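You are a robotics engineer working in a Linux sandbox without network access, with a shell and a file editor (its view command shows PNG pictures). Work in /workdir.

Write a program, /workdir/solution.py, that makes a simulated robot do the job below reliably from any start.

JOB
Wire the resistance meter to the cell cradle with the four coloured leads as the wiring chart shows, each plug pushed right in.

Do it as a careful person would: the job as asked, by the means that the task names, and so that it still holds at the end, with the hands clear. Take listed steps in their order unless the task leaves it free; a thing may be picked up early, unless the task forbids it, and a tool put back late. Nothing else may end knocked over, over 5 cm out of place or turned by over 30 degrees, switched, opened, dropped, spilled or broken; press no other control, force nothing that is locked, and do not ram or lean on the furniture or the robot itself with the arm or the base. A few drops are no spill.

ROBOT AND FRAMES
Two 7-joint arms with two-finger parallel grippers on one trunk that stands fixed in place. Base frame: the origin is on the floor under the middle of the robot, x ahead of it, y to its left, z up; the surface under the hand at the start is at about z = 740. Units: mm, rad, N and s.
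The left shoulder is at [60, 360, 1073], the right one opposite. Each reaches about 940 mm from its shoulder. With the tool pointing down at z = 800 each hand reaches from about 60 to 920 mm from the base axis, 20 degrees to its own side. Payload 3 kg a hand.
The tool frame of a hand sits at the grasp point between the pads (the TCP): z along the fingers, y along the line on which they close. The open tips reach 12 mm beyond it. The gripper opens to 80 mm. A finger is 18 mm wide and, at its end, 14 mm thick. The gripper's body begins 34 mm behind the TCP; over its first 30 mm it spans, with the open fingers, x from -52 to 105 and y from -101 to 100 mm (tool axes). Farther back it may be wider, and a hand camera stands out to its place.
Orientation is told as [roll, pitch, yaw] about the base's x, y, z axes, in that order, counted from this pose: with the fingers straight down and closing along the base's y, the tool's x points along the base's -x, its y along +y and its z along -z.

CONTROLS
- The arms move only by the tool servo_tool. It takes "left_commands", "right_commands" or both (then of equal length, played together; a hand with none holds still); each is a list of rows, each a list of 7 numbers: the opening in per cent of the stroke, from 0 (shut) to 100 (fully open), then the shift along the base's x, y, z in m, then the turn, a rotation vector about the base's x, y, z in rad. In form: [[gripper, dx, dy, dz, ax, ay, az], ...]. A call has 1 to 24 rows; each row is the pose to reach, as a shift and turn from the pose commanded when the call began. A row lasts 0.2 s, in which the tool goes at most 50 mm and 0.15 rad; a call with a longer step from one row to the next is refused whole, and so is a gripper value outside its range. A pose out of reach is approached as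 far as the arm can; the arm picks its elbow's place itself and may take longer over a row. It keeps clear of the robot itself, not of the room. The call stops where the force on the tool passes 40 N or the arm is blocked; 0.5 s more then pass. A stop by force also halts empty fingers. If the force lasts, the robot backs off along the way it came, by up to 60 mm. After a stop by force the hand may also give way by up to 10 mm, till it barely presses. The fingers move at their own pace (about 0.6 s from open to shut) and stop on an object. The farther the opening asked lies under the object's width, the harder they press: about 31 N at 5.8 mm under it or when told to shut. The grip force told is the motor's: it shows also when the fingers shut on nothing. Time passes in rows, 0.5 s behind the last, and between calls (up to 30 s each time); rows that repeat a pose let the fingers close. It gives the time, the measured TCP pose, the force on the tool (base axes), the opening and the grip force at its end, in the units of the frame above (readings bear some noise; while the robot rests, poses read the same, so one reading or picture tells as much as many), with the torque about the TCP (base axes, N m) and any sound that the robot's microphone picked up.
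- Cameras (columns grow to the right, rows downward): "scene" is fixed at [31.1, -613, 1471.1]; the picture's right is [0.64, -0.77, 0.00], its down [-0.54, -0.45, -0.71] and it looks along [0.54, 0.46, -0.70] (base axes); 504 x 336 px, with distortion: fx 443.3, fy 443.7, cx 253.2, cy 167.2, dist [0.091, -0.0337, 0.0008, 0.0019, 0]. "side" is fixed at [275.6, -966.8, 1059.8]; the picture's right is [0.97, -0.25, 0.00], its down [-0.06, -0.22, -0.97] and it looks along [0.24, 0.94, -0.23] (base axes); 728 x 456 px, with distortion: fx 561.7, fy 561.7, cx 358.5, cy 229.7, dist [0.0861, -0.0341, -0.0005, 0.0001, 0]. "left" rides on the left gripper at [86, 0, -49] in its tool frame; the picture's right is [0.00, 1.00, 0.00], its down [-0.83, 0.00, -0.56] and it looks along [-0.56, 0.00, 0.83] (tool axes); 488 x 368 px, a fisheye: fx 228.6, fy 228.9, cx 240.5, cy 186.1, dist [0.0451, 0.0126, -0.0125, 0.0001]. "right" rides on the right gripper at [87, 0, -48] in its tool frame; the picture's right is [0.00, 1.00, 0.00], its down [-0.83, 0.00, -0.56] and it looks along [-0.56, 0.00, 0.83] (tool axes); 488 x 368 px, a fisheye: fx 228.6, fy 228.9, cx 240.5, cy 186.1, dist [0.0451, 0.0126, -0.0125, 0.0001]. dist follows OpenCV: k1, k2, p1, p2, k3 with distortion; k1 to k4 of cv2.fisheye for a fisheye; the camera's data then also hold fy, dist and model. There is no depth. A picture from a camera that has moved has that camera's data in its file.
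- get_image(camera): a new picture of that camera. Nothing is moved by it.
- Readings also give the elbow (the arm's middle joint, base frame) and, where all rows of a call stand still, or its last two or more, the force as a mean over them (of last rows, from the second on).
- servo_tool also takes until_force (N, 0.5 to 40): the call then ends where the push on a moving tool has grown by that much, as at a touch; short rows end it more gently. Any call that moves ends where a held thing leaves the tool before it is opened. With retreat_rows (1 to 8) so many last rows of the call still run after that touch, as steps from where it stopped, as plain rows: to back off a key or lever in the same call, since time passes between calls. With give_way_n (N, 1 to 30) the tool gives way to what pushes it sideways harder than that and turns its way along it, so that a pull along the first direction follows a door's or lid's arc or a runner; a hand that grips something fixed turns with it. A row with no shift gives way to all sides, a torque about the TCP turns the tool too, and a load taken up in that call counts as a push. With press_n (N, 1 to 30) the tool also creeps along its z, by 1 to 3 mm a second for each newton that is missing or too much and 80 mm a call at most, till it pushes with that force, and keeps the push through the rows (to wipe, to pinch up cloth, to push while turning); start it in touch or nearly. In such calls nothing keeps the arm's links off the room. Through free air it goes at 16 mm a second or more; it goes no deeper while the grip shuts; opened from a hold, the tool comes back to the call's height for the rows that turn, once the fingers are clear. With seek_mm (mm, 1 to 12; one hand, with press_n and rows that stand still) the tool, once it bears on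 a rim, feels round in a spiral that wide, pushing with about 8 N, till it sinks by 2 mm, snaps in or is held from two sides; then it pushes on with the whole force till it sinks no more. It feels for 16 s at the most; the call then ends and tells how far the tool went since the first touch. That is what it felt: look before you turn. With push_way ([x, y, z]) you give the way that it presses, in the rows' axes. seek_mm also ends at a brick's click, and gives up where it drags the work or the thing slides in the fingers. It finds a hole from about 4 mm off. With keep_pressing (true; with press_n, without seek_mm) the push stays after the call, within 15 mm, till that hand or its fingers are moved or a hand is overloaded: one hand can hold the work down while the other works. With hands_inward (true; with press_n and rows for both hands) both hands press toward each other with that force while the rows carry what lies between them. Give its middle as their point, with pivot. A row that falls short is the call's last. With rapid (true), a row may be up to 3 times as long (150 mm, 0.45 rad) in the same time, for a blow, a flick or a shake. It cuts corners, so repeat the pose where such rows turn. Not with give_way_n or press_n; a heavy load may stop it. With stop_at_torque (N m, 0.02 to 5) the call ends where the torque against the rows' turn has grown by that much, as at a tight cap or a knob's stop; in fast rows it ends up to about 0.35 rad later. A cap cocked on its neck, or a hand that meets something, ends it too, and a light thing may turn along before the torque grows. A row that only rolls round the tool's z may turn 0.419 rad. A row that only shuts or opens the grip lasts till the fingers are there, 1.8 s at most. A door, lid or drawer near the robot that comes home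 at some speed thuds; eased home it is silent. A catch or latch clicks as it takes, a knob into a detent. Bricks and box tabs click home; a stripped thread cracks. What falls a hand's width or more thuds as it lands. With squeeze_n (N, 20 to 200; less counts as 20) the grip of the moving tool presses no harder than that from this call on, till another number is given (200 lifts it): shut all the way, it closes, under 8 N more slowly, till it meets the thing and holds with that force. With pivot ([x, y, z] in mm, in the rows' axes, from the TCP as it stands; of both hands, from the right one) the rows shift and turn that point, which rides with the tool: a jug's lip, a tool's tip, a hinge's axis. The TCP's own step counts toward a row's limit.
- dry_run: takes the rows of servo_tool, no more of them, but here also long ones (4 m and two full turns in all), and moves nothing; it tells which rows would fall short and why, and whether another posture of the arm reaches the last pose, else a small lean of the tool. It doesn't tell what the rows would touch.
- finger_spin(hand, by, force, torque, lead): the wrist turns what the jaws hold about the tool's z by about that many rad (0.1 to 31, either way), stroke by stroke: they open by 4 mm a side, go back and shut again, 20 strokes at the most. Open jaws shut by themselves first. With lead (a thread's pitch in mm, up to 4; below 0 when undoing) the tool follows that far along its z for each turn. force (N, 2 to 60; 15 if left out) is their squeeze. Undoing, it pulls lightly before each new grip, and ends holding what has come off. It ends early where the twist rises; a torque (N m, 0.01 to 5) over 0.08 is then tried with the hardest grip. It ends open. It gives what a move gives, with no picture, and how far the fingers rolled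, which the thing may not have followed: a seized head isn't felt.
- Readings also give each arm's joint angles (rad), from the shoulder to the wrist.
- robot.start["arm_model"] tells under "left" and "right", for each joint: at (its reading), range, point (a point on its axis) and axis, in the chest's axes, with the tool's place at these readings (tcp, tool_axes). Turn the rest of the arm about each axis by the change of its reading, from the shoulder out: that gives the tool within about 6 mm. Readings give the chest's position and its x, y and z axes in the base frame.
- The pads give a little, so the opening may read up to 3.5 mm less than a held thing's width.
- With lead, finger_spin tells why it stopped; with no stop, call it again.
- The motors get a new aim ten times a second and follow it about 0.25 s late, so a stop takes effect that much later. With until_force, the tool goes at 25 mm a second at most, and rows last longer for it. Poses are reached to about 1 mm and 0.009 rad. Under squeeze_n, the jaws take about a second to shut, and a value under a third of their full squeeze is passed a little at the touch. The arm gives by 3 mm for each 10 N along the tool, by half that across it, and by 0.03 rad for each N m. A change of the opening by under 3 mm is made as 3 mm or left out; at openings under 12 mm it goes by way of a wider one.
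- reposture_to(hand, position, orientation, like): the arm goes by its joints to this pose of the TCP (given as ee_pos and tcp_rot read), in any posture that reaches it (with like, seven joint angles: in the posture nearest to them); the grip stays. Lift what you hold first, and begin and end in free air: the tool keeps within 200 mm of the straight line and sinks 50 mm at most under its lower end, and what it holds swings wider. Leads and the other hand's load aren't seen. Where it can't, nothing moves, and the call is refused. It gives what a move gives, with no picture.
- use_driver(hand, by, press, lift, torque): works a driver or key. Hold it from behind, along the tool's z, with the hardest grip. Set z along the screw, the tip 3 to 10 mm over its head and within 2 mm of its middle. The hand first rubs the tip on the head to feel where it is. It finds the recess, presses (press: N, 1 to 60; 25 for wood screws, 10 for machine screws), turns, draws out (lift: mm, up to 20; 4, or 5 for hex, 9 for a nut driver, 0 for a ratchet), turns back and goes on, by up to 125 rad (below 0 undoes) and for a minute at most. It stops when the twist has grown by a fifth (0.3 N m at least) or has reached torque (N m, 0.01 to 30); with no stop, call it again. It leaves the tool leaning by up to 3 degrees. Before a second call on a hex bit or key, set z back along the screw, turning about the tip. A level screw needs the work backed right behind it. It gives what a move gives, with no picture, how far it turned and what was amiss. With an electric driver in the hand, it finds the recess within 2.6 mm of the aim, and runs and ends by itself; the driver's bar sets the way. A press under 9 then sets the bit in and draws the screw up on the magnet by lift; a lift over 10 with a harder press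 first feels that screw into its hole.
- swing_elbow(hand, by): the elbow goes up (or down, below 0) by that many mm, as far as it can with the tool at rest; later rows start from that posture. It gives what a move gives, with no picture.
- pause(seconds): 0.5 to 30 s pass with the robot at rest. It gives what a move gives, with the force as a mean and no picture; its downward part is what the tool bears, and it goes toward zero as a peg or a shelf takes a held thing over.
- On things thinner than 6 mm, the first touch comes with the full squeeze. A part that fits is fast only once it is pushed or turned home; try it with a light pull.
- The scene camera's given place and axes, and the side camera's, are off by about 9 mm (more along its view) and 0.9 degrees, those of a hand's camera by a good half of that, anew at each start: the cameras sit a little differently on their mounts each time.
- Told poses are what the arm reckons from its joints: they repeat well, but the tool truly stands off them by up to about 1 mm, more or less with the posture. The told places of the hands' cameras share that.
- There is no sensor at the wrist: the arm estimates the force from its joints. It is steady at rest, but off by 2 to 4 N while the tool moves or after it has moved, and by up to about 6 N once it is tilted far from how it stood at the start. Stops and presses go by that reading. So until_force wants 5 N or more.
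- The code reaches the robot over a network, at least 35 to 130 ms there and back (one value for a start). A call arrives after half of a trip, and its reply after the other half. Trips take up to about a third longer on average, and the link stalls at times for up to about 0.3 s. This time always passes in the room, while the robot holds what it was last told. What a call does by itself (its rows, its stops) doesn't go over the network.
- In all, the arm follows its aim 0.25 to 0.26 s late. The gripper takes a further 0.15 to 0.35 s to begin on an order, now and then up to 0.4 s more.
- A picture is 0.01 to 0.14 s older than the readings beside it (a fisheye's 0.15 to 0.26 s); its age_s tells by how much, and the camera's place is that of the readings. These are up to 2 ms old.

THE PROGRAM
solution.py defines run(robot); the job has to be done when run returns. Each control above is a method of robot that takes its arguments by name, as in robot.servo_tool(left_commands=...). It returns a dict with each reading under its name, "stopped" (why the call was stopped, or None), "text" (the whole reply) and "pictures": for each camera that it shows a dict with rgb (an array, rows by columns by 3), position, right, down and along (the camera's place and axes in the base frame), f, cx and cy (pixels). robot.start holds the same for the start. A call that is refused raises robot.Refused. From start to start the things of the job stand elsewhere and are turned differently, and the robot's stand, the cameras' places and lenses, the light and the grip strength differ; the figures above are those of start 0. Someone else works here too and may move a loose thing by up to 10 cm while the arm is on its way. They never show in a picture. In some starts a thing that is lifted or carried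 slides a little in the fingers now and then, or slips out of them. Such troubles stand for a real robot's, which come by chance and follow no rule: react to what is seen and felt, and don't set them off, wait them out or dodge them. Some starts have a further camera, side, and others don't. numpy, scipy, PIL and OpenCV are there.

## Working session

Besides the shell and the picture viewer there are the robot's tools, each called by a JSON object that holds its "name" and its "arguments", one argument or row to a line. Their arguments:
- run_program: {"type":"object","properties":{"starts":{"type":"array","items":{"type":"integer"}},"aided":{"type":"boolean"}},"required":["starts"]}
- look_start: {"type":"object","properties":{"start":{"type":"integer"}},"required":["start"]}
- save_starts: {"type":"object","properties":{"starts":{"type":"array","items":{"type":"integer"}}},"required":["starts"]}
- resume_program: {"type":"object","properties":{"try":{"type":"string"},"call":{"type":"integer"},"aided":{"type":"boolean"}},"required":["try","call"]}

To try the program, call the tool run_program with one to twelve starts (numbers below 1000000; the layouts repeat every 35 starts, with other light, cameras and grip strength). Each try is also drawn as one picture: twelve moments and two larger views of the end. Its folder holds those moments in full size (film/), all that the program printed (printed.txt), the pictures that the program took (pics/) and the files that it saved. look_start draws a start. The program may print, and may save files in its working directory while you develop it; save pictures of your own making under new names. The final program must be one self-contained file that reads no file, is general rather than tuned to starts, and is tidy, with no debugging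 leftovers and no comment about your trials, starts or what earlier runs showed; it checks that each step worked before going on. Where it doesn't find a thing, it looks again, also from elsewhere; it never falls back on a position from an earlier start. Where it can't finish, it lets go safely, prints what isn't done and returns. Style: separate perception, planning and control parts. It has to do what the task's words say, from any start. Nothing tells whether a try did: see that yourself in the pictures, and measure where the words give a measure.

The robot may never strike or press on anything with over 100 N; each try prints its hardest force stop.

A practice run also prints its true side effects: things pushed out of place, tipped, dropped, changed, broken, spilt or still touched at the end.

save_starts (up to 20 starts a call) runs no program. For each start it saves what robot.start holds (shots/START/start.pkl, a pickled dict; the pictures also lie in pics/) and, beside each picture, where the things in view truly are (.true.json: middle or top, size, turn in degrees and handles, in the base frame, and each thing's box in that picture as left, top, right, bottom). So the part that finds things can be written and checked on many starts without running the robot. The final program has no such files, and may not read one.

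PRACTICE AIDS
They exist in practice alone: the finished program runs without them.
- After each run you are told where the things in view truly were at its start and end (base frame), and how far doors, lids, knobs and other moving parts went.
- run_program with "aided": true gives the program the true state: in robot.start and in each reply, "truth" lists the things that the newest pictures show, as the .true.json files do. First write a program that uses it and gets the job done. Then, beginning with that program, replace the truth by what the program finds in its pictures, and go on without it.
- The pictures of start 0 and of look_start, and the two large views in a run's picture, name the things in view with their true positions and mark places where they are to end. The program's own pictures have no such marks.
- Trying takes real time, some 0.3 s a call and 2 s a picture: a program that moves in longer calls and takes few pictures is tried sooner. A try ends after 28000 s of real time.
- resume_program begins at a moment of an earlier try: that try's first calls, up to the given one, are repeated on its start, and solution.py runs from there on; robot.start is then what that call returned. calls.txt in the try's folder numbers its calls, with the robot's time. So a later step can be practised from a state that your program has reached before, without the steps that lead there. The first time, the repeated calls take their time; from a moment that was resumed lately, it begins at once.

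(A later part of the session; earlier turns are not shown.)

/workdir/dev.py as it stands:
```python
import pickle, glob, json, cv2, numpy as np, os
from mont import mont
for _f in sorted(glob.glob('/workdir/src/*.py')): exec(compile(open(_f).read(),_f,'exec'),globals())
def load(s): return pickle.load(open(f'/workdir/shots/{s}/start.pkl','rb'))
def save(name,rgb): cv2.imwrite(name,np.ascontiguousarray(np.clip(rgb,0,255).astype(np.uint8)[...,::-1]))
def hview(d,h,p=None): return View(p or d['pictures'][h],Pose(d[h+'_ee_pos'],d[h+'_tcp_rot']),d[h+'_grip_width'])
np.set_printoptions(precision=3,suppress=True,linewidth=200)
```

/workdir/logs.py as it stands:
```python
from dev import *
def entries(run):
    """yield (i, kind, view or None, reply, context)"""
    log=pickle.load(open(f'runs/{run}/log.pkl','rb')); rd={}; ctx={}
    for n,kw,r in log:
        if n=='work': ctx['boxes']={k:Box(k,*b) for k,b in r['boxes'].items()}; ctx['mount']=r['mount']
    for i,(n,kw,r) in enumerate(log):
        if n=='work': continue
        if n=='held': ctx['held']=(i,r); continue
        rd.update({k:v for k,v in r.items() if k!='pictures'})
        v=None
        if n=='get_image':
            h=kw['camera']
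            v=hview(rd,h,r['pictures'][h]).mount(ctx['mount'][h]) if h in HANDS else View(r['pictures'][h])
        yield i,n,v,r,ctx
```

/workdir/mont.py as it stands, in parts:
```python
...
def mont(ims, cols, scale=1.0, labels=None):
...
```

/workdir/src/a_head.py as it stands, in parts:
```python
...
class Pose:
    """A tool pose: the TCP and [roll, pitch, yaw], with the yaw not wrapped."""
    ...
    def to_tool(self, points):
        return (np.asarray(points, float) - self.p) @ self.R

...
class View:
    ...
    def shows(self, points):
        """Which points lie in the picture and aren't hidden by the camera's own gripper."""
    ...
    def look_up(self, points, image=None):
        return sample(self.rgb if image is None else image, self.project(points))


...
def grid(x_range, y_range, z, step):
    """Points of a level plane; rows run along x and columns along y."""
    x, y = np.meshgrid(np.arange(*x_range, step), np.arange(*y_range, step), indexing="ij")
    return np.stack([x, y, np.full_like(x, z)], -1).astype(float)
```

{"name": "run_program", "arguments": {
  "starts": [2,8,33,4,31,18],
  "aided": true
}}

```text
start 2: the program ran to its end; ended at 348 s after 190 calls; force stops 0; side effects: none; picture: runs/012_start2/film.png
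truly, at the start (base frame, mm): red lead middle [656.0, -158.0, 743.0]; red plug middle [670.0, 75.0, 746.0], turned 177.0 degrees; red plug middle [642.0, -392.0, 746.0], turned 177.0 degrees; yellow lead middle [571.0, -180.0, 743.0]; yellow plug middle [574.0, 54.0, 746.0], turned -180.0 degrees; yellow plug middle [570.0, -414.0, 746.0], turned 180.0 degrees; blue lead middle [765.0, -109.0, 743.0]; blue plug middle [772.0, 126.0, 746.0], turned -2.0 degrees; blue plug middle [761.0, -342.0, 746.0], turned 179.0 degrees; black lead middle [603.0, -158.0, 743.0]; black plug middle [605.0, 76.0, 746.0], turned 0.0 degrees; black plug middle [605.0, -392.0, 746.0], turned -180.0 degrees; red tape gun middle [709.0, 264.0, 769.0], turned 10.0 degrees
truly, at the end (base frame, mm): red lead middle [682.0, -114.0, 755.0]; red plug middle [774.0, 35.0, 774.0], turned 95.0 degrees; red plug middle [774.0, -259.0, 774.0], turned -87.0 degrees; yellow lead middle [683.0, -173.0, 758.0]; yellow plug middle [774.0, -3.0, 774.0], turned -99.0 degrees; yellow plug middle [774.0, -335.0, 774.0], turned -84.0 degrees; blue lead middle [765.0, -109.0, 743.0]; blue plug middle [772.0, 126.0, 746.0], turned -2.0 degrees; blue plug middle [761.0, -342.0, 746.0], turned 179.0 degrees; black lead middle [671.0, -163.0, 754.0]; black plug middle [774.0, -79.0, 774.0], turned 93.0 degrees; black plug middle [774.0, -297.0, 774.0], turned -87.0 degrees; scrap tray middle [630.0, -635.0, 755.0], turned -87.0 degrees; brown carton back bottom flap middle [583.0, 495.0, 751.0], turned to 0.0 degrees (shut 90.0, open 0.0); brown carton right bottom flap middle [587.0, 465.0, 744.0], turned to -0.0 degrees (shut 90.0, open 0.0); wiring chart middle [992.0, -150.0, 919.0], turned -90.0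 degrees
truly, parts that move: brown carton back bottom flap turns from 90 (shut) to 0 (open) degrees: 0 at the start, 0 to 0 on the way, 0 at the end; brown carton right bottom flap turns from 90 (shut) to 0 (open) degrees: -0 at the start, -0 to -0 on the way, -0 at the end; brown carton right wall turns from 90 (shut) to 0 (open) degrees: 2 at the start, 2 to 2 on the way, 2 at the end; brown carton back wall turns from 90 (shut) to 0 (open) degrees: 178 at the start, 178 to 178 on the way, 178 at the end

start 8: the program crashed; ended at 457 s after 263 calls; force stops 1, the hardest at 50 N; side effects: lead black a is still touched; lead yellow is still touched; picture: runs/012_start8/film.png
truly, at the start (base frame, mm): red lead middle [717.0, -116.0, 743.0]; red plug middle [757.0, 113.0, 746.0], turned -177.0 degrees; red plug middle [670.0, -346.0, 746.0], turned -9.0 degrees; yellow lead middle [537.0, -105.0, 743.0]; yellow plug middle [532.0, 130.0, 746.0], turned -178.0 degrees; yellow plug middle [543.0, -338.0, 746.0], turned -178.0 degrees; blue lead middle [720.0, -122.0, 744.0]; blue plug middle [706.0, 112.0, 746.0], turned 3.0 degrees; blue plug middle [734.0, -354.0, 746.0], turned -176.0 degrees; black lead middle [572.0, -105.0, 743.0]; black plug middle [564.0, 129.0, 746.0], turned 2.0 degrees; black plug middle [584.0, -338.0, 746.0], turned -177.0 degrees; scrap tray middle [630.0, -635.0, 755.0], turned -87.0 degrees; red tape gun middle [709.0, 264.0, 769.0], turned 10.0 degrees
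truly, at the end (base frame, mm): red lead middle [676.0, -106.0, 754.0]; red plug middle [774.0, 35.0, 774.0], turned 90.0 degrees; red plug middle [774.0, -259.0, 774.0], turned 85.0 degrees; yellow lead middle [691.0, -163.0, 790.0]; yellow plug middle [774.0, -3.0, 775.0], turned 83.0 degrees; yellow plug middle [774.0, -334.0, 774.0], turned 51.0 degrees; blue lead middle [657.0, -119.0, 754.0]; blue plug middle [774.0, -41.0, 774.0], turned 90.0 degrees; blue plug middle [774.0, -221.0, 774.0], turned 90.0 degrees; black lead middle [620.0, -200.0, 777.0]; black plug middle [670.0, -50.0, 828.0], turned -50.0 degrees; black plug middle [774.0, -297.0, 774.0], turned -93.0 degrees; wiring chart middle [992.0, -150.0, 919.0], turned -90.0 degrees; red tape gun middle [709.0, 264.0, 769.0], turned 10.0 degrees; brown carton back bottom flap middle [583.0, 495.0, 751.0], turned to 0.0 degrees (shut 90.0, open 0.0); brown carton right bottom flap middle [587.0, 465.0, 744.0], turned to -0.0 degrees (shut 90.0, open 0.0)
truly, parts that move: brown carton back bottom flap turns from 90 (shut) to 0 (open) degrees: 0 at the start, 0 to 0 on the way, 0 at the end; brown carton right bottom flap turns from 90 (shut) to 0 (open) degrees: -0 at the start, -0 to -0 on the way, -0 at the end; brown carton right wall turns from 90 (shut) to 0 (open) degrees: 2 at the start, 2 to 2 on the way, 2 at the end; brown carton back wall turns from 90 (shut) to 0 (open) degrees: 178 at the start, 178 to 178 on the way, 178 at the end
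Traceback (most recent call last):
  File "solution.py", line 1240, in run
    self.take_step(step)
    ~~~~~~~~~~~~~~^^^^^^
  File "solution.py", line 1204, in take_step
    self.lift(step.tail_spot if step.tail else goal.p)
    ~~~~~~~~~^^^^^^^^^^^^^^^^^^^^^^^^^^^^^^^^^^^^^^^^^
  File "solution.py", line 1112, in lift
    self.carry([now.shifted(12 * UP), now.shifted(15 * unit((toward - now.p) * [1, 1, 0])).at_height(TRAVEL_Z)], 20.0)
    ~~~~~~~~~~^^^^^^^^^^^^^^^^^^^^^^^^^^^^^^^^^^^^^^^^^^^^^^^^^^^^^^^^^^^^^^^^^^^^^^^^^^^^^^^^^^^^^^^^^^^^^^^^^^^^^^^^
  File "solution.py", line 1106, in carry
    arm.follow(waypoints, step)
    ~~~~~~~~~~^^^^^^^^^^^^^^^^^
  File "solution.py", line 947, in follow
    raise Setback(f"the {self.hand} arm fell short")
<run_path>.Setback: the right arm fell short

During handling of the above exception, another exception occurred:

Traceback (most recent call last):
  File "solution.py", line 1277, in run
    with contextlib.redirect_stdout(buf): _run(SPY)
                                          ~~~~^^^^^
  File "solution.py", line 1257, in run
    Job(robot).run()
    ~~~~~~~~~~~~~~^^
  File "solution.py", line 1245, in run
    self.recover()
    ~~~~~~~~~~~~^^
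  File "solution.py", line 1218, in recover
    self.carry([back, back.at_height(max(back.p[2], TRAVEL_Z))])
    ~~~~~~~~~~^^^^^^^^^^^^^^^^^^^^^^^^^^^^^^^^^^^^^^^^^^^^^^^^^^
  File "solution.py", line 1106, in carry
    arm.follow(waypoints, step)
    ~~~~~~~~~~^^^^^^^^^^^^^^^^^
  File "solution.py", line 945, in follow
    raise Setback(f"the {self.hand} arm was stopped: {reply['stopped']}")
<run_path>.Setback: the right arm was stopped: stopped in row 2 (right hand): the force on the tool passed its limit at 50 N (the readings are from after the stop); the commanded pose is now the measured one

start 33: the program ran to its end; ended at 465 s after 267 calls; force stops 0; side effects: none; picture: runs/012_start33/film.png
truly, at the start (base frame, mm): red lead middle [618.0, -214.0, 743.0]; red plug middle [568.0, 14.0, 746.0], turned -168.0 degrees; red plug middle [667.0, -443.0, 746.0], turned -167.0 degrees; yellow lead middle [457.0, -110.0, 743.0]; yellow plug middle [469.0, 124.0, 746.0], turned 178.0 degrees; yellow plug middle [447.0, -343.0, 746.0], turned 177.0 degrees; blue lead middle [669.0, -113.0, 743.0]; blue plug middle [682.0, 122.0, 746.0], turned -3.0 degrees; blue plug middle [659.0, -345.0, 746.0], turned 177.0 degrees; black lead middle [487.0, -189.0, 743.0]; black plug middle [527.0, 42.0, 746.0], turned -9.0 degrees; black plug middle [451.0, -420.0, 746.0], turned 171.0 degrees; scrap tray middle [530.0, -635.0, 755.0], turned -87.0 degrees; red tape gun middle [609.0, 264.0, 769.0], turned 10.0 degrees
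truly, at the end (base frame, mm): red lead middle [599.0, -113.0, 754.0]; red plug middle [674.0, 35.0, 774.0], turned 92.0 degrees; red plug middle [674.0, -259.0, 774.0], turned -79.0 degrees; yellow lead middle [587.0, -170.0, 758.0]; yellow plug middle [674.0, -3.0, 774.0], turned -97.0 degrees; yellow plug middle [674.0, -335.0, 774.0], turned 88.0 degrees; blue lead middle [558.0, -132.0, 752.0]; blue plug middle [674.0, -41.0, 774.0], turned 91.0 degrees; blue plug middle [674.0, -221.0, 774.0], turned 89.0 degrees; black lead middle [562.0, -190.0, 756.0]; black plug middle [674.0, -79.0, 774.0], turned 95.0 degrees; black plug middle [674.0, -297.0, 774.0], turned -85.0 degrees; scrap tray middle [530.0, -635.0, 755.0], turned -87.0 degrees; brown carton back bottom flap middle [483.0, 495.0, 751.0], turned to 0.0 degrees (shut 90.0, open 0.0); brown carton right bottom flap middle [487.0, 465.0, 744.0], turned to -0.0 degrees (shut 90.0, open 0.0); brown carton right wall middle [570.0, 465.0, 744.0], turned to 2.0 degrees (shut 90.0, open 0.0)
truly, parts that move: brown carton back bottom flap turns from 90 (shut) to 0 (open) degrees: 0 at the start, 0 to 0 on the way, 0 at the end; brown carton right bottom flap turns from 90 (shut) to 0 (open) degrees: -0 at the start, -0 to -0 on the way, -0 at the end; brown carton right wall turns from 90 (shut) to 0 (open) degrees: 2 at the start, 2 to 2 on the way, 2 at the end; brown carton back wall turns from 90 (shut) to 0 (open) degrees: 178 at the start, 178 to 178 on the way, 178 at the end

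start 4: the program ran to its end; ended at 447 s after 245 calls; force stops 0; side effects: none; picture: runs/012_start4/film.png
truly, at the start (base frame, mm): red lead middle [670.0, -208.0, 743.0]; red plug middle [621.0, 18.0, 746.0], turned -170.0 degrees; red plug middle [719.0, -434.0, 746.0], turned -175.0 degrees; yellow lead middle [509.0, -177.0, 743.0]; yellow plug middle [522.0, 57.0, 746.0], turned 178.0 degrees; yellow plug middle [499.0, -410.0, 746.0], turned 177.0 degrees; blue lead middle [665.0, -179.0, 744.0]; blue plug middle [689.0, 54.0, 746.0], turned 178.0 degrees; blue plug middle [663.0, -407.0, 746.0], turned 12.0 degrees; black lead middle [587.0, -182.0, 743.0]; black plug middle [584.0, 52.0, 746.0], turned 1.0 degrees; black plug middle [593.0, -416.0, 746.0], turned -179.0 degrees; red tape gun middle [659.0, 264.0, 769.0], turned 10.0 degrees; scrap tray middle [580.0, -635.0, 755.0], turned -87.0 degrees
truly, at the end (base frame, mm): red lead middle [656.0, -116.0, 754.0]; red plug middle [724.0, 35.0, 774.0], turned 94.0 degrees; red plug middle [724.0, -259.0, 774.0], turned -91.0 degrees; yellow lead middle [638.0, -171.0, 758.0]; yellow plug middle [724.0, -3.0, 774.0], turned 93.0 degrees; yellow plug middle [724.0, -335.0, 774.0], turned -27.0 degrees; blue lead middle [610.0, -132.0, 752.0]; blue plug middle [724.0, -41.0, 774.0], turned -95.0 degrees; blue plug middle [724.0, -221.0, 774.0], turned -89.0 degrees; black lead middle [612.0, -194.0, 755.0]; black plug middle [724.0, -79.0, 774.0], turned 105.0 degrees; black plug middle [724.0, -297.0, 774.0], turned 84.0 degrees; scrap tray middle [580.0, -635.0, 755.0], turned -87.0 degrees; brown carton back bottom flap middle [533.0, 495.0, 751.0], turned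 to 0.0 degrees (shut 90.0, open 0.0); brown carton right bottom flap middle [537.0, 465.0, 744.0], turned to -0.0 degrees (shut 90.0, open 0.0); brown carton right wall middle [620.0, 465.0, 744.0], turned to 2.0 degrees (shut 90.0, open 0.0)
truly, parts that move: brown carton back bottom flap turns from 90 (shut) to 0 (open) degrees: 0 at the start, 0 to 0 on the way, 0 at the end; brown carton right bottom flap turns from 90 (shut) to 0 (open) degrees: -0 at the start, -0 to -0 on the way, -0 at the end; brown carton right wall turns from 90 (shut) to 0 (open) degrees: 2 at the start, 2 to 2 on the way, 2 at the end; brown carton back wall turns from 90 (shut) to 0 (open) degrees: 178 at the start, 178 to 178 on the way, 178 at the end

start 31: the program ran to its end; ended at 708 s after 406 calls; force stops 0; side effects: none; picture: runs/012_start31/film.png
truly, at the start (base frame, mm): red lead middle [703.0, -165.0, 744.0]; red plug middle [760.0, 56.0, 746.0], turned -5.0 degrees; red plug middle [655.0, -393.0, 746.0], turned 166.0 degrees; yellow lead middle [585.0, -203.0, 746.0]; yellow plug middle [587.0, 19.0, 746.0], turned -164.0 degrees; yellow plug middle [553.0, -427.0, 746.0], turned 0.0 degrees; blue lead middle [705.0, -130.0, 743.0]; blue plug middle [692.0, 100.0, 746.0], turned -3.0 degrees; blue plug middle [719.0, -359.0, 746.0], turned -179.0 degrees; black lead middle [586.0, -112.0, 744.0]; black plug middle [531.0, 116.0, 746.0], turned -172.0 degrees; black plug middle [608.0, -341.0, 746.0], turned -5.0 degrees; red tape gun middle [709.0, 264.0, 769.0], turned 10.0 degrees; scrap tray middle [630.0, -635.0, 755.0], turned -87.0 degrees; brown carton right bottom flap middle [588.0, 465.0, 744.0], turned to -0.0 degrees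 (shut 90.0, open 0.0)
truly, at the end (base frame, mm): red lead middle [675.0, -110.0, 753.0]; red plug middle [774.0, 35.0, 774.0], turned 92.0 degrees; red plug middle [774.0, -259.0, 774.0], turned -89.0 degrees; yellow lead middle [681.0, -169.0, 785.0]; yellow plug middle [774.0, -3.0, 774.0], turned -90.0 degrees; yellow plug middle [774.0, -335.0, 774.0], turned 96.0 degrees; blue lead middle [659.0, -134.0, 754.0]; blue plug middle [774.0, -41.0, 774.0], turned -91.0 degrees; blue plug middle [774.0, -221.0, 774.0], turned 88.0 degrees; black lead middle [671.0, -183.0, 775.0]; black plug middle [774.0, -79.0, 774.0], turned 88.0 degrees; black plug middle [774.0, -297.0, 774.0], turned 92.0 degrees; scrap tray middle [630.0, -635.0, 755.0], turned -87.0 degrees; brown carton back bottom flap middle [584.0, 495.0, 751.0], turned to 0.0 degrees (shut 90.0, open 0.0); brown carton right bottom flap middle [588.0, 465.0, 744.0], turned to -0.0 degrees (shut 90.0, open 0.0); wiring chart middle [991.0, -150.0, 919.0], turned -90.0 degrees
truly, parts that move: brown carton right bottom flap turns from 90 (shut) to 0 (open) degrees: -0 at the start, -0 to -0 on the way, -0 at the end; brown carton back bottom flap turns from 90 (shut) to 0 (open) degrees: 0 at the start, 0 to 0 on the way, 0 at the end; brown carton right wall turns from 90 (shut) to 0 (open) degrees: 2 at the start, 2 to 2 on the way, 2 at the end; brown carton back wall turns from 90 (shut) to 0 (open) degrees: 178 at the start, 178 to 178 on the way, 178 at the end

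start 18: the program ran to its end; ended at 757 s after 423 calls; force stops 0; side effects: none; picture: runs/012_start18/film.png
truly, at the start (base frame, mm): red lead middle [612.0, -117.0, 743.0]; red plug middle [566.0, 110.0, 746.0], turned -169.0 degrees; red plug middle [656.0, -345.0, 746.0], turned -176.0 degrees; yellow lead middle [464.0, -156.0, 743.0]; yellow plug middle [462.0, 79.0, 746.0], turned -178.0 degrees; yellow plug middle [467.0, -389.0, 746.0], turned -179.0 degrees; blue lead middle [623.0, -105.0, 744.0]; blue plug middle [640.0, 126.0, 746.0], turned -173.0 degrees; blue plug middle [589.0, -328.0, 746.0], turned 5.0 degrees; black lead middle [519.0, -100.0, 743.0]; black plug middle [522.0, 134.0, 746.0], turned 0.0 degrees; black plug middle [520.0, -334.0, 746.0], turned 180.0 degrees; red tape gun middle [609.0, 264.0, 769.0], turned 10.0 degrees; scrap tray middle [530.0, -635.0, 755.0], turned -87.0 degrees
truly, at the end (base frame, mm): red lead middle [575.0, -111.0, 755.0]; red plug middle [674.0, 35.0, 774.0], turned 163.0 degrees; red plug middle [674.0, -259.0, 774.0], turned -89.0 degrees; yellow lead middle [587.0, -171.0, 759.0]; yellow plug middle [674.0, -3.0, 774.0], turned 92.0 degrees; yellow plug middle [674.0, -335.0, 774.0], turned 87.0 degrees; blue lead middle [562.0, -119.0, 752.0]; blue plug middle [674.0, -41.0, 774.0], turned -121.0 degrees; blue plug middle [674.0, -221.0, 774.0], turned 88.0 degrees; black lead middle [561.0, -185.0, 755.0]; black plug middle [674.0, -79.0, 774.0], turned 90.0 degrees; black plug middle [674.0, -297.0, 774.0], turned -81.0 degrees; scrap tray middle [530.0, -635.0, 755.0], turned -87.0 degrees; brown carton back bottom flap middle [483.0, 495.0, 751.0], turned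 to 0.0 degrees (shut 90.0, open 0.0); brown carton right bottom flap middle [487.0, 465.0, 744.0], turned to -0.0 degrees (shut 90.0, open 0.0); brown carton right wall middle [570.0, 465.0, 744.0], turned to 2.0 degrees (shut 90.0, open 0.0)
truly, parts that move: brown carton back bottom flap turns from 90 (shut) to 0 (open) degrees: 0 at the start, 0 to 0 on the way, 0 at the end; brown carton right bottom flap turns from 90 (shut) to 0 (open) degrees: -0 at the start, -0 to -0 on the way, -0 at the end; brown carton right wall turns from 90 (shut) to 0 (open) degrees: 2 at the start, 2 to 2 on the way, 2 at the end; brown carton back wall turns from 90 (shut) to 0 (open) degrees: 178 at the start, 178 to 178 on the way, 178 at the end
```

```bash
cd /workdir; cat > brief.py <<'E'
import sys,re
for run in sys.argv[1:]:
    print('==',run); out=''
    for l in open(f'runs/{run}/notes.txt'):
        l=re.sub(r'\s+',' ',l.rstrip()).replace('[ ','[').replace(' ]',']')
        l=re.sub(r'(\d+\.\d)\d',r'\1',l) if not l.startswith('STEP') else l
        if l.startswith('STEP'): out+='\n'+l.replace(' 746.5','')
        elif l.startswith('pick'): out+=' | '+re.sub(r'pick \w+ ','',l).replace(' 746.5','').split(' moved')[0]
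        elif l.startswith(' down'):
            if 'True' in l: out+=' DOWNSTOP'+l.split(']')[0].split()[-1]
        elif l.startswith(' width'): out+=' w'+l.split()[1]
        elif l.startswith(' held'): out+=' held'+l.split(']')[1]
        elif l.startswith(' seek'): out+=l.split(']')[0]+']'
        elif l.startswith(' heard'): out+=' <'+l.split(None,1)[1]+'>'
        elif l.startswith(' pressed'): out+=' p'+l.split('[')[1].split()[0]
        elif l.startswith(' top'): out+=' top'
        elif l.startswith(' boot'): out+=' b'+l.split()[1]
        else: out+='\n   '+l[:230]
    print(out.strip('\n'))
E
python brief.py 012_start2 012_start8 012_start31 012_start18
```

```text
== 012_start2
   boxes [784.0 -279.0 772.8 -0.] [783.8 -21.9 772.7 0.]
STEP 21 red right 0.0 [0. -0.2 -1.68] cradle None None | [641.7 -390.3] -1.6 0.7 w11.7 held -4.3 0.7 seek [11.4 1.1 1.0] b4.7 <snap> p-3.9
STEP 51 red right 0.0 [0. -0.3 1.15] meter None None | [669.7 84.0] 1.1 0.7 w11.7 held -3.3 0.7 seek [10.9 0.3 1.4] b5.1 <snap> p-3.2
STEP 82 black right 0.0 [0. -0.2 -1.57] cradle None None | [605.2 -389.6] -1.5 0.7 w11.7 held -5.0 0.7 seek [13.1 2.0 1.8] b4.3 <snap> p-5.4
STEP 108 black right 0.14 [0. -0.2 1.57] meter None None | [604.2 73.9] 1.5 0.6 w11.7 held -3.6 0.7 seek [9.5 0.2 0.8] b5.1 <snap> p-4.2
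STEP 134 yellow right 0.0 [0. -0.2 -1.57] cradle None None | [569.4 -411.7] -1.5 0.7 w11.7 held -4.9 0.6 <snap> seek [15.3 1.0 1.1] b2.0 p-6.7
STEP 161 yellow right 0.0 [0. -0.2 1.78] meter None None | [574.1 35.0] 1.8 0.6 w11.7 held -6.4 0.6 seek [9.7 0.0 1.0] b3.9 <snap> p-5.2
   no step {'red': [], 'yellow': [], 'blue': [array([768. , 126. , 746.5]), array([757. , -339. , 746.5])], 'black': []}
== 012_start8
   boxes [783.7 -277.7 773.9 0.] [784.3 -22.1 773.6 -0.]
STEP 21 red right 0.36 [0. -0.2 -1.78] cradle None [653.7 62.21] | [670.3 -345.3] -1.7 0.7 w11.5 top held -4.0 0.7 seek [11.0 -0.2 0.1] b5.1 <snap> p-2.6
STEP 54 red right 0.04 [0. -0.3 0.52] meter None None | [632.2 43.9] 0.4 0.5 w11.5 held -13.8 0.2 seek [10.9 0.6 0.7] b5.2 <snap> p-3.8
STEP 85 blue right 7.57 [0. 0.45 -1.87] None [653.7 -362.79] [653.7 62.21] | [727.1 -358.9] -1.4 0.7 w11.8 top
STEP 105 blue right 0.0 [0. -0.2 -1.36] cradle None [653.7 52.21] | [645.6 -361.9] -1.3 0.7 w11.5 top held -4.5 0.7 seek [13.9 -0.4 0.0] b4.6 <snap> p-4.2
STEP 138 blue right 2.86 [0. -0.2 0.21] meter None None | [680.5 -13.5] 0.1 0.7 w11.5 held 0.4 0.7 seek [10.5 0.1 -2.1] b5.5 <snap> p-2.3
STEP 171 yellow right 0.0 [0. -0.2 -1.57] cradle None None | [542.3 -337.3] -1.5 0.7 w11.5 held -5.3 0.6 seek [12. -0.3 -0.6] b5.1 <snap> p-2.9
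STEP 202 yellow right 2.04 [0. -0.2 1.78] meter None None | [546.6 25.5] 1.8 0.7 w11.7 held -7.0 0.5 seek [9.5 0.4 1.1] b4.3 <snap> p-5.3
STEP 230 black right 0.0 [0. -0.2 -1.05] cradle None [653.7 27.21] | [605.6 -336.2] -1.0 0.7 w11.7 top held -4.5 0.7 <snap> seek [15.9 -0.4 0.3] b1.9 p-6.7
STEP 263 black right 5.66 [0. -0.2 0.61] meter None None | [669.2 -55.0] 0.2 0.5 w12.3
   SETBACK the right arm fell short
== 012_start31
   boxes [784.3 -277.8 774.4 0.] [784.3 -21.8 774.4 -0.]
STEP 21 red right 0.0 [0. -0.2 -1.78] cradle None [634.34 57.12] | [655.2 -391.8] -1.8 0.6 w11.9 top held -4.4 0.6 seek [10.9 0.1 0.1] b5.4 <snap> p-2.6
STEP 52 red right 0.04 [0. -0.3 0.73] meter None None | [620.0 13.9] 0.7 0.7 w11.9 held -10.0 0.7 seek [8.4 0.5 0.3] b5.8 <snap> p-1.7
STEP 80 blue right 1.2 [0. -0.2 1.87] meter None [654.34 -382.88] | [692.8 99.6] 1.4 0.6 w11.9 top held -5.0 0.7 seek [8.7 -0.0 -0.2] b4.3 <snap> p-4.3
STEP 108 blue right 1.68 [0. -0.2 -0.94] cradle None None | [593.3 -362.9] -0.9 0.7 DOWNSTOP11.9
   SETBACK something is under the fingers
STEP 124 blue right 3.01 [0. -0.2 -1.14] cradle None None | [593.4 -362.8] -0.9 0.7 DOWNSTOP12.4
   SETBACK something is under the fingers
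STEP 138 blue right 4.04 [0. -0.2 -0.74] cradle None None | [593.7 -363.2] -0.9 0.7 DOWNSTOP11.5
   SETBACK something is under the fingers
STEP 151 blue right 5.09 [0. -0.2 -1.34] cradle None None | [593.4 -362.9] -0.9 0.7 DOWNSTOP12.5
   SETBACK something is under the fingers
STEP 167 blue right 5.95 [0. -0.2 -1.49] cradle None None | [593.5 -362.6] -0.9 0.7 DOWNSTOP12.4
   SETBACK something is under the fingers
STEP 183 blue right 6.69 [0. -0.2 -0.39] cradle None None | [593.2 -363.0] -0.9 0.7 DOWNSTOP9.2
   SETBACK something is under the fingers
STEP 199 blue right 6.96 [0. -0.2 -1.6] cradle None None | [590.9 -364.5] -1.0 0.7 DOWNSTOP12.5
   SETBACK something is under the fingers
STEP 215 blue right 7.91 [0. -0.2 -0.5] cradle None None | [590.6 -364.8] -1.0 0.7 DOWNSTOP9.5
   SETBACK something is under the fingers
STEP 231 blue right 8.04 [0. -0.2 -0.6] cradle None None | [588.3 -365.9] -1.1 0.7 DOWNSTOP9.1
   SETBACK something is under the fingers
STEP 246 blue right 9.7 [0. -0.2 -1.7] cradle None None | [586.9 -366.7] -1.1 0.7 DOWNSTOP5.7 w11.5 held 16.7 0.5 seek [5.7 0.1 -0.1]
   SETBACK the blue pin didn't find its socket
STEP 273 blue right 0.0 [0. -0.2 -1.57] cradle None None | [599.0 -400.5] -1.5 0.7 w11.9 held -4.4 0.7 seek [11.5 -0.0 -0.0] b5.4 <snap> p-1.2
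STEP 304 black right 0.0 [0. -0.2 -1.57] cradle None None | [608.3 -339.5] -1.6 0.7 w11.9 held -7.4 0.6 seek [11.1 0.5 -0.0] b5.0 <snap> p-2.9
STEP 329 black right 0.0 [0. -0.2 1.88] meter None None | [540.9 79.1] 1.8 0.7 w11.9 held -4.0 0.6 seek [11.7 0.1 -0.2] b5.4 <snap> p-1.1
STEP 354 yellow right 0.0 [0. -0.2 -1.88] cradle None None | [549.0 -426.0] -1.9 0.7 w11.9 held -4.2 0.6 <snap> seek [16.2 0.0 -0.0] b2.9 p-6.8
STEP 382 yellow right 0.0 [0. -0.2 1.78] meter None None | [587.1 25.6] 1.7 0.6 w11.9 held -4.8 0.6 seek [1.25e+01 1.00e-02 4.70e-01] b5.0 <snap> p-2.2
== 012_start18
   boxes [683.8 -277.6 774.5 0.] [683.9 -21.6 774.4 0.]
STEP 21 blue right 0.0 [0. -0.2 1.68] meter None None | [640.3 125.9] 1.6 0.7 w11.5 held -4.3 0.7 <snap> seek [17.1 0.5 -0.4] b2.2 p-6.9
STEP 53 blue right 2.04 [0. -0.3 -0.92] cradle None None | [590.3 -331.3] -1.4 0.7 w11.8 held -5.6 0.7 <snap> seek [11.0 0.3 -0.2] b2.6 p-6.4
STEP 80 red right 0.0 [0. -0.2 1.78] meter None [553.86 -387.63] | [565.8 110.3] 1.7 0.7 w11.5 top held -4.1 0.7 <snap> seek [17.2 0.5 -0.6] b2.6 p-7.2
STEP 113 red right 1.18 [0. -0.2 -1.68] cradle None None | [494.8 -350.7] -1.6 0.7 DOWNSTOP12.0
   SETBACK something is under the fingers
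STEP 127 red right 2.23 [0. -0.2 -1.88] cradle None None | [494.5 -351.2] -1.6 0.7 DOWNSTOP6.6
   SETBACK something is under the fingers
STEP 140 red right 4.18 [0. -0.2 -1.48] cradle None None | [494.5 -350.7] -1.6 0.7 DOWNSTOP12.0
   SETBACK something is under the fingers
STEP 156 red right 6.19 [0. -0.2 -1.28] cradle None None | [493.9 -350.9] -1.6 0.7 DOWNSTOP12.2
   SETBACK something is under the fingers
STEP 169 red right 7.12 [0. -0.2 -1.68] cradle None None | [494.6 -350.5] -1.6 0.7 DOWNSTOP12.1
   SETBACK something is under the fingers
STEP 185 red right 8.1 [0. -0.2 -1.88] cradle None None | [494.7 -350.9] -1.6 0.7 DOWNSTOP7.4
   SETBACK something is under the fingers
STEP 198 red right 9.28 [0. -0.2 -1.13] cradle None None | [494.5 -351.0] -1.6 0.7 DOWNSTOP12.1
   SETBACK something is under the fingers
STEP 212 red right 10.75 [0. -0.2 -1.48] cradle None None | [494.4 -350.5] -1.6 0.7 DOWNSTOP11.8
   SETBACK something is under the fingers
STEP 225 red right 12.96 [0. 0.45 -1.68] None [553.86 -317.63] None | [494.9 -351.4] -1.6 0.7 DOWNSTOP7.1
   SETBACK something is under the fingers
STEP 241 red right 13.51 [0. -0.2 -1.68] cradle None None | [494.7 -350.6] -1.6 0.7 DOWNSTOP12.0
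   SETBACK something is under the fingers
STEP 254 red right 14.46 [0. -0.2 -1.88] cradle None None | [494.9 -350.7] -1.6 0.7 DOWNSTOP12.0
   SETBACK something is under the fingers
STEP 267 red right 14.94 [0. 0.45 -1.88] None [553.86 -317.63] None | [494.8 -350.7] -1.6 0.7 DOWNSTOP5.5 w11.2
STEP 286 red right 0.0 [0. -0.2 -1.68] cradle None None | [555.6 -319.4] -1.7 0.7 w11.8 held -4.4 0.7 seek [11.9 0.2 -0.7] b5.8 <snap> p-2.4
STEP 314 yellow right 0.0 [0. -0.2 -1.68] cradle None None | [464.3 -389.2] -1.7 0.7 w11.5 held -5.3 0.6 seek [12.1 0.7 -0.4] b5.1 <snap> p-3.8
STEP 341 yellow right 0.0 [0. -0.2 1.78] meter None None | [468.6 33.2] 1.7 0.6 w11.8 held -3.7 0.6 seek [8.7 0.7 -1.5] b5.1 <snap> p-3.7
STEP 369 black right 0.0 [0. -0.2 -1.68] cradle None None | [519.4 -331.3] -1.6 0.6 w11.5 held -5.1 0.7 seek [10.1 0.8 -0.3] b4.8 <snap> p-4.5
STEP 398 black right 0.0 [0. -0.2 1.57] meter None None | [520.6 84.8] 1.5 0.6 w11.5 held -4.9 0.7 seek [12.2 0.3 0.4] b4.8 <snap> p-5.1
```

View /workdir/runs/012_start8/film.png

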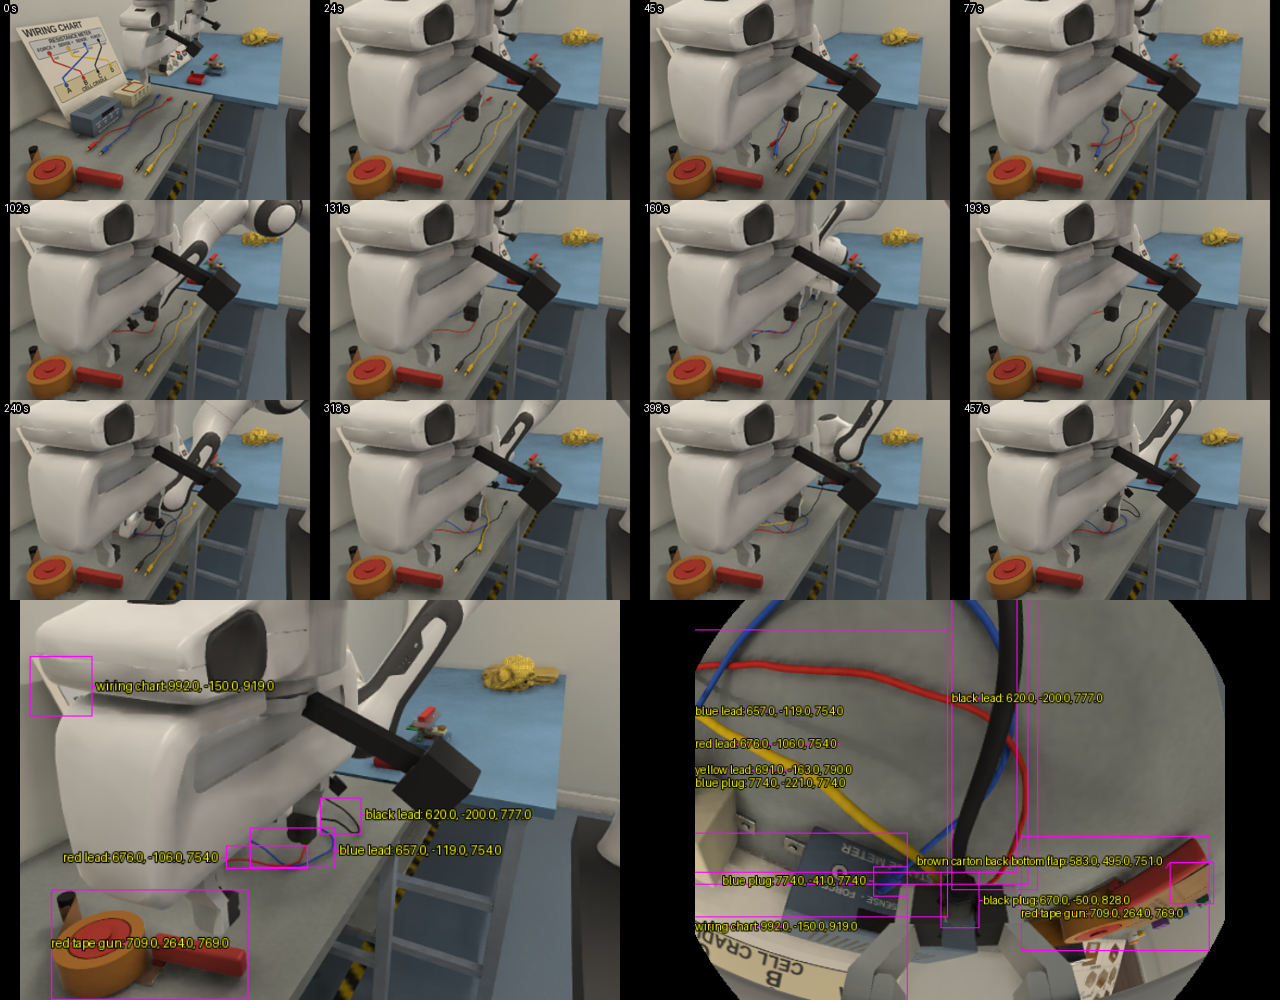

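```bash
cd /workdir && cat mont.py; cat > at.py <<'E'
"""at.py run:call ... -> last survey (flattened) before the call and the first close look after it"""
from logs import *
import sys
ims=[]
for arg in sys.argv[1:]:
    run,c=arg.split(':'); c=int(c)
    V=[(i,v,ctx) for i,n,v,r,ctx in entries(run) if v is not None and v.tool is not None]
    S=[v for i,v,_ in V if i<c and abs(v.tool.p[2]-962)<3][-3:]
    B=V[0][2]['boxes']; x,y,_=B['cradle'].middle
    P=grid((x-300,x+30),(y-230,y+480),745,1.0)
    best=np.argmin([np.where(v.shows(P),np.linalg.norm(P-v.p,axis=-1),1e9) for v in S],0)
    im=np.choose(best[...,None],[v.look_up(P) for v in S])[::-1,::-1].astype(np.uint8)
    nx=[v for i,v,_ in V if i>c]
    close=cv2.resize(nx[0].rgb[20:350,60:430].astype(np.uint8),None,fx=1,fy=1) if nx else im[:,:370]*0
    ims.append(np.hstack([im,close]))
save('v/a.png',np.vstack(ims))
E
python at.py 012_start8:263 012_start31:108 012_start18:113
```

```text
import sys, cv2, numpy as np
def mont(ims, cols, scale=1.0, labels=None):
    ims=[cv2.resize(i,None,fx=scale,fy=scale,interpolation=cv2.INTER_CUBIC if scale>1 else cv2.INTER_AREA) if scale!=1 else i.copy() for i in ims]
    h=max(i.shape[0] for i in ims); w=max(i.shape[1] for i in ims)
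    rows=(len(ims)+cols-1)//cols
    o=np.zeros((rows*h,cols*w,3),np.uint8)
    for k,i in enumerate(ims):
        if labels: cv2.putText(i,str(labels[k]),(4,18),0,0.6,(0,255,0),2)
        o[k//cols*h:k//cols*h+i.shape[0],k%cols*w:k%cols*w+i.shape[1]]=i
    return o
```

View /workdir/v/a.png

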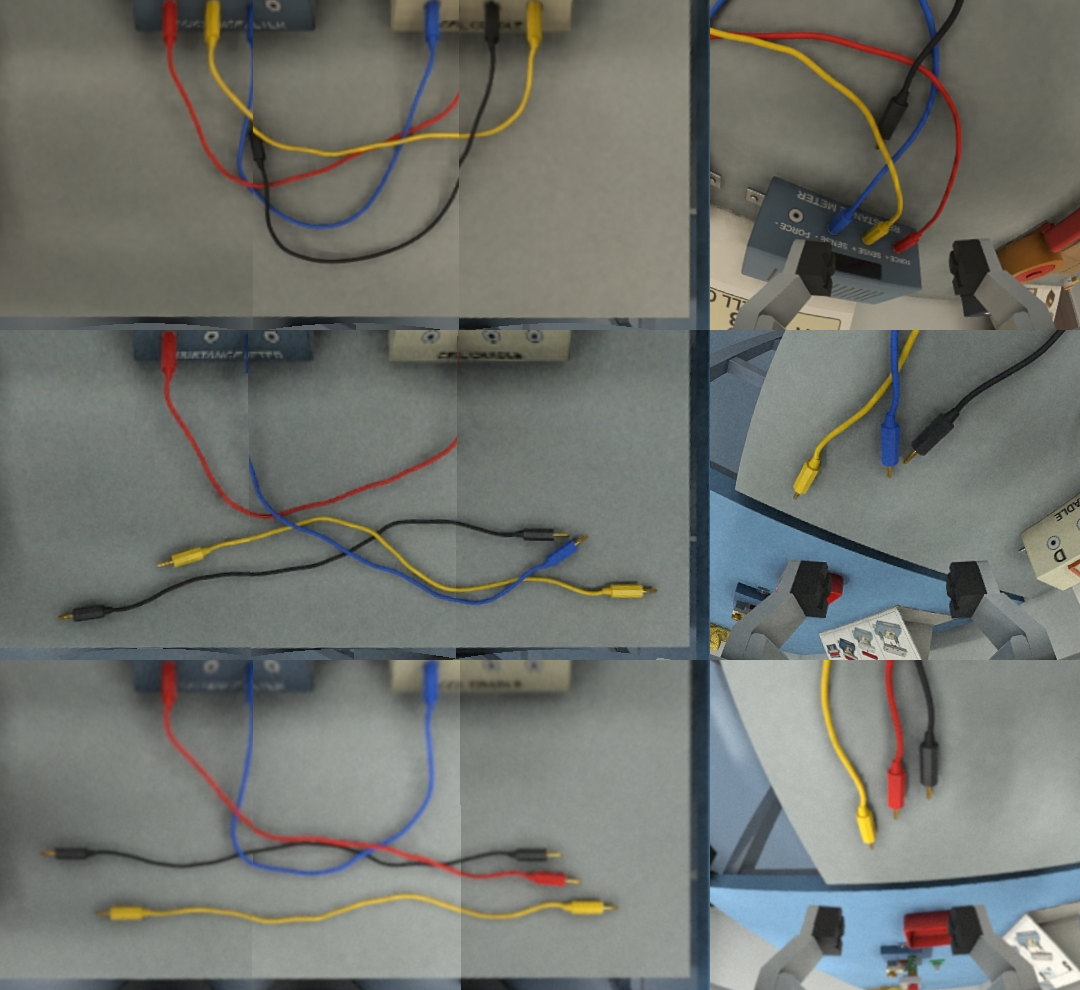

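```bash
cd /workdir && python brief.py 012_start33 012_start4 | cut -c1-150; python at.py 012_start8:171 012_start8:230 012_start2:21
```

```text
== 012_start33
   boxes [682.8 -277.6 773.6 0.] [682.7 -21.8 773.1 0.]
STEP 21 red right 0.0 [0. -0.2 -1.36] cradle None None | [665.8 -441.6] -1.3 0.7 w11.5 held -4.6 0.7 seek [11.3 -0.0 0.8] b4.9 <snap> p-2.1
STEP 47 red right 0.0 [0. -0.2 1.47] meter None None | [564.4 16.6] 1.5 0.7 w11.9 held -4.5 0.7 seek [12.1 -0.1 0.5] b5.2 <snap> p-0.8
STEP 77 blue left 9.7 [0. 0.45 1.37] None [552.8 117.38] None | [683.2 123.2] 1.5 0.7 w11.9
STEP 95 blue right 0.0 [0. -0.2 1.26] meter None [552.8 -297.62] | [552.2 115.0] 1.2 0.7 w11.9 top held -7.0 0.7 seek [1.3e+01 -1.0e-02 4.8e-01] b4.9 
STEP 127 blue right 0.0 [0. -0.2 -0.31] cradle None None | [501.2 -276.5] -0.2 0.7 w11.9 held -7.5 0.6 seek [12.7 -0.4 0.6] b4.9 <snap> p-1.8
STEP 155 yellow right 0.0 [0. -0.2 1.57] meter None None | [469.1 122.8] 1.5 0.7 w11.9 held -5.8 0.6 seek [12.9 -0.1 0.8] b4.9 <snap> p-1.3
STEP 186 yellow right 2.21 [0. -0.2 -1.68] cradle None None | [445.8 -340.6] -1.6 0.7 DOWNSTOP3.3 w11.5 held -5.9 0.6 seek [11.1 0.6 0.9] b4.5 <snap> 
STEP 216 black right 0.0 [0. -0.2 -1.68] cradle None None | [451.7 -417.1] -1.7 0.6 w11.9 held -4.9 0.7 seek [11.7 0.5 0.7] b4.9 <snap> p-1.6
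STEP 247 black right 0.0 [0. -0.2 1.36] meter None None | [526.1 42.5] 1.3 0.7 w11.9 held -4.5 0.7 seek [12.8 0.3 -0.1] b4.9 <snap> p-0.1
== 012_start4
   boxes [734.4 -278.1 775.1 0.] [734.5 -21.8 775. -0.]
STEP 21 red right 0.28 [0. -0.2 -1.47] cradle None None | [719.1 -434.2] -1.4 0.7 w11.6 held -3.3 0.7 seek [12.8 0.1 -0.5] b5.2 <snap> p-2.7
STEP 49 red right 0.0 [0. -0.2 1.57] meter None None | [619.2 21.2] 1.5 0.7 w11.7 held -2.9 0.7 seek [11.8 0.7 -0.8] b5.5 <snap> p-2.3
STEP 78 blue right 1.42 [0. -0.2 -1.76] cradle None [604.46 106.85] | [664. -406.5] -1.3 0.7 w11.8 top held -4.2 0.7 seek [9.3 0.3 -0.1] b4.5 <snap> p
STEP 106 blue right 0.46 [0. -0.2 0.42] meter None None | [572.6 18.1] 0.3 0.7 w11.7 held -2.0 0.7 seek [15.5 0.3 -2.7] b5.0 <snap> p-2.9
STEP 136 yellow right 0.0 [0. -0.2 -1.57] cradle None None | [498.5 -409.3] -1.6 0.7 w11.6 held -4.2 0.7 seek [12.2 -0.0 -0.8] b5.2 <snap> p-2.9
STEP 165 yellow right 0.0 [0. -0.2 1.78] meter None None | [522.9 36.6] 1.7 0.7 w11.8 held -4.6 0.6 seek [11.8 0.2 -0.4] b5.2 <snap> p-2.2
STEP 194 black right 0.0 [0. -0.2 -1.57] cradle None None | [593.2 -413.9] -1.6 0.7 w11.6 held -4.0 0.7 seek [11.0 0.0 -0.6] b5.1 <snap> p-2.7
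STEP 221 black right 0.58 [0. -0.2 1.68] meter None None | [582.5 44.9] 1.6 0.6 w11.7 held -3.9 0.7 <snap> seek [16.3 0.5 -0.7] b2.4 p-6.7
```

View /workdir/v/a.png

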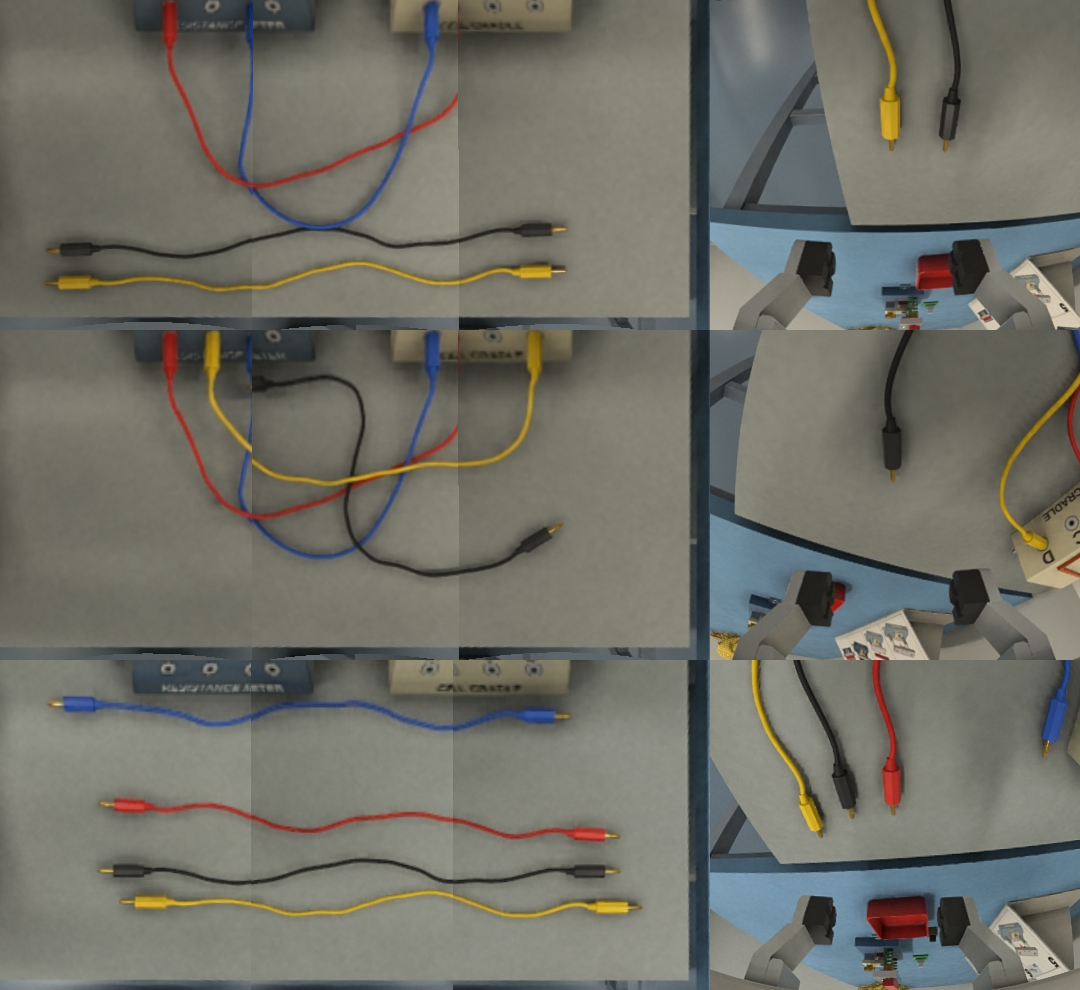

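```bash
cd /workdir && cat > t20.py <<'E'
from logs import *
import sys
for run in sys.argv[1:]:
    line=''
    for i,n,v,r,ctx in entries(run):
        if n!='servo_tool' or 'right_ee_pos' not in r: continue
        if 10.5<r['right_grip_width']<13 and r['right_gripper_force']>10:
            pose=Pose(r['right_ee_pos'],r['right_tcp_rot'])
            T=[t for t in r.get('truth',[]) if t['name'].endswith('plug')]
            if not T: continue
            t=min(T,key=lambda t:np.linalg.norm(t['centre']-pose.p))
            d=np.array(t['centre'])-pose.p
            if np.linalg.norm(d)>25: continue
            q=pose.to_tool(t['centre'])
            if not line: line=f"{run[4:]} {i} {t['name'][:3]}"; last=None
            if last is None or np.abs(q-last).max()>1.6 or abs(t['tilt']-lt)>3: line+=f" [{i}: {q[0]:.0f},{q[2]:.0f} t{t['tilt']} z{pose.p[2]:.0f}]"; last=q; lt=t['tilt']
        elif line:
            if line.count('[')>1: print(line)
            line=''
E
python t20.py 012_start2 012_start8 012_start33 012_start4 012_start31 012_start18 011_start0 011_start10
```

```text
start8 90 blu [90: -4,7 t91 z755] [92: -5,7 t128 z1176] [94: -5,7 t91 z853]
start18 293 red [293: -5,8 t87 z754] [299: -5,8 t90 z782]
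start18 319 yel [319: -7,9 t90 z754] [325: -7,8 t89 z783]
start18 347 yel [347: -6,9 t90 z754] [352: -7,9 t95 z782]
start18 376 bla [376: -8,9 t90 z754] [382: -8,10 t90 z783]
start0 26 blu [26: -5,8 t90 z756] [28: -5,8 t126 z1177] [30: -4,8 t90 z851]
start10 28 blu [28: -6,8 t90 z754] [31: -6,8 t90 z1177]
start10 58 blu [58: -6,8 t81 z754] [65: -6,7 t86 z782]
start10 109 bla [109: -6,10 t90 z754] [114: -8,9 t90 z780]
start10 165 yel [165: -6,10 t90 z755] [167: -8,10 t98 z851] [176: -5,9 t98 z770]
start10 191 yel [191: -6,9 t90 z754] [193: -7,9 t90 z852]
```

```bash
cd /workdir && cat > t18.py <<'E'
from logs import *
import sys
ims=[]
for run in sys.argv[1:]:
    V=[(v,ctx) for i,n,v,r,ctx in entries(run) if v is not None and v.tool is not None][-5:-3]
    for (v,ctx),n in zip(V,('cradle','meter')):
        b=ctx['boxes'][n]
        P=b.middle+np.arange(15,-55,-0.3)[:,None,None]*b.inward+np.arange(85,-85,-0.3)[None,:,None]*b.left
        ims.append(v.look_up(P).astype(np.uint8))
save('v/a.png',mont(ims,2))
E
python t18.py 012_start2 012_start33 012_start4 012_start18
```

```text
(no output)
```

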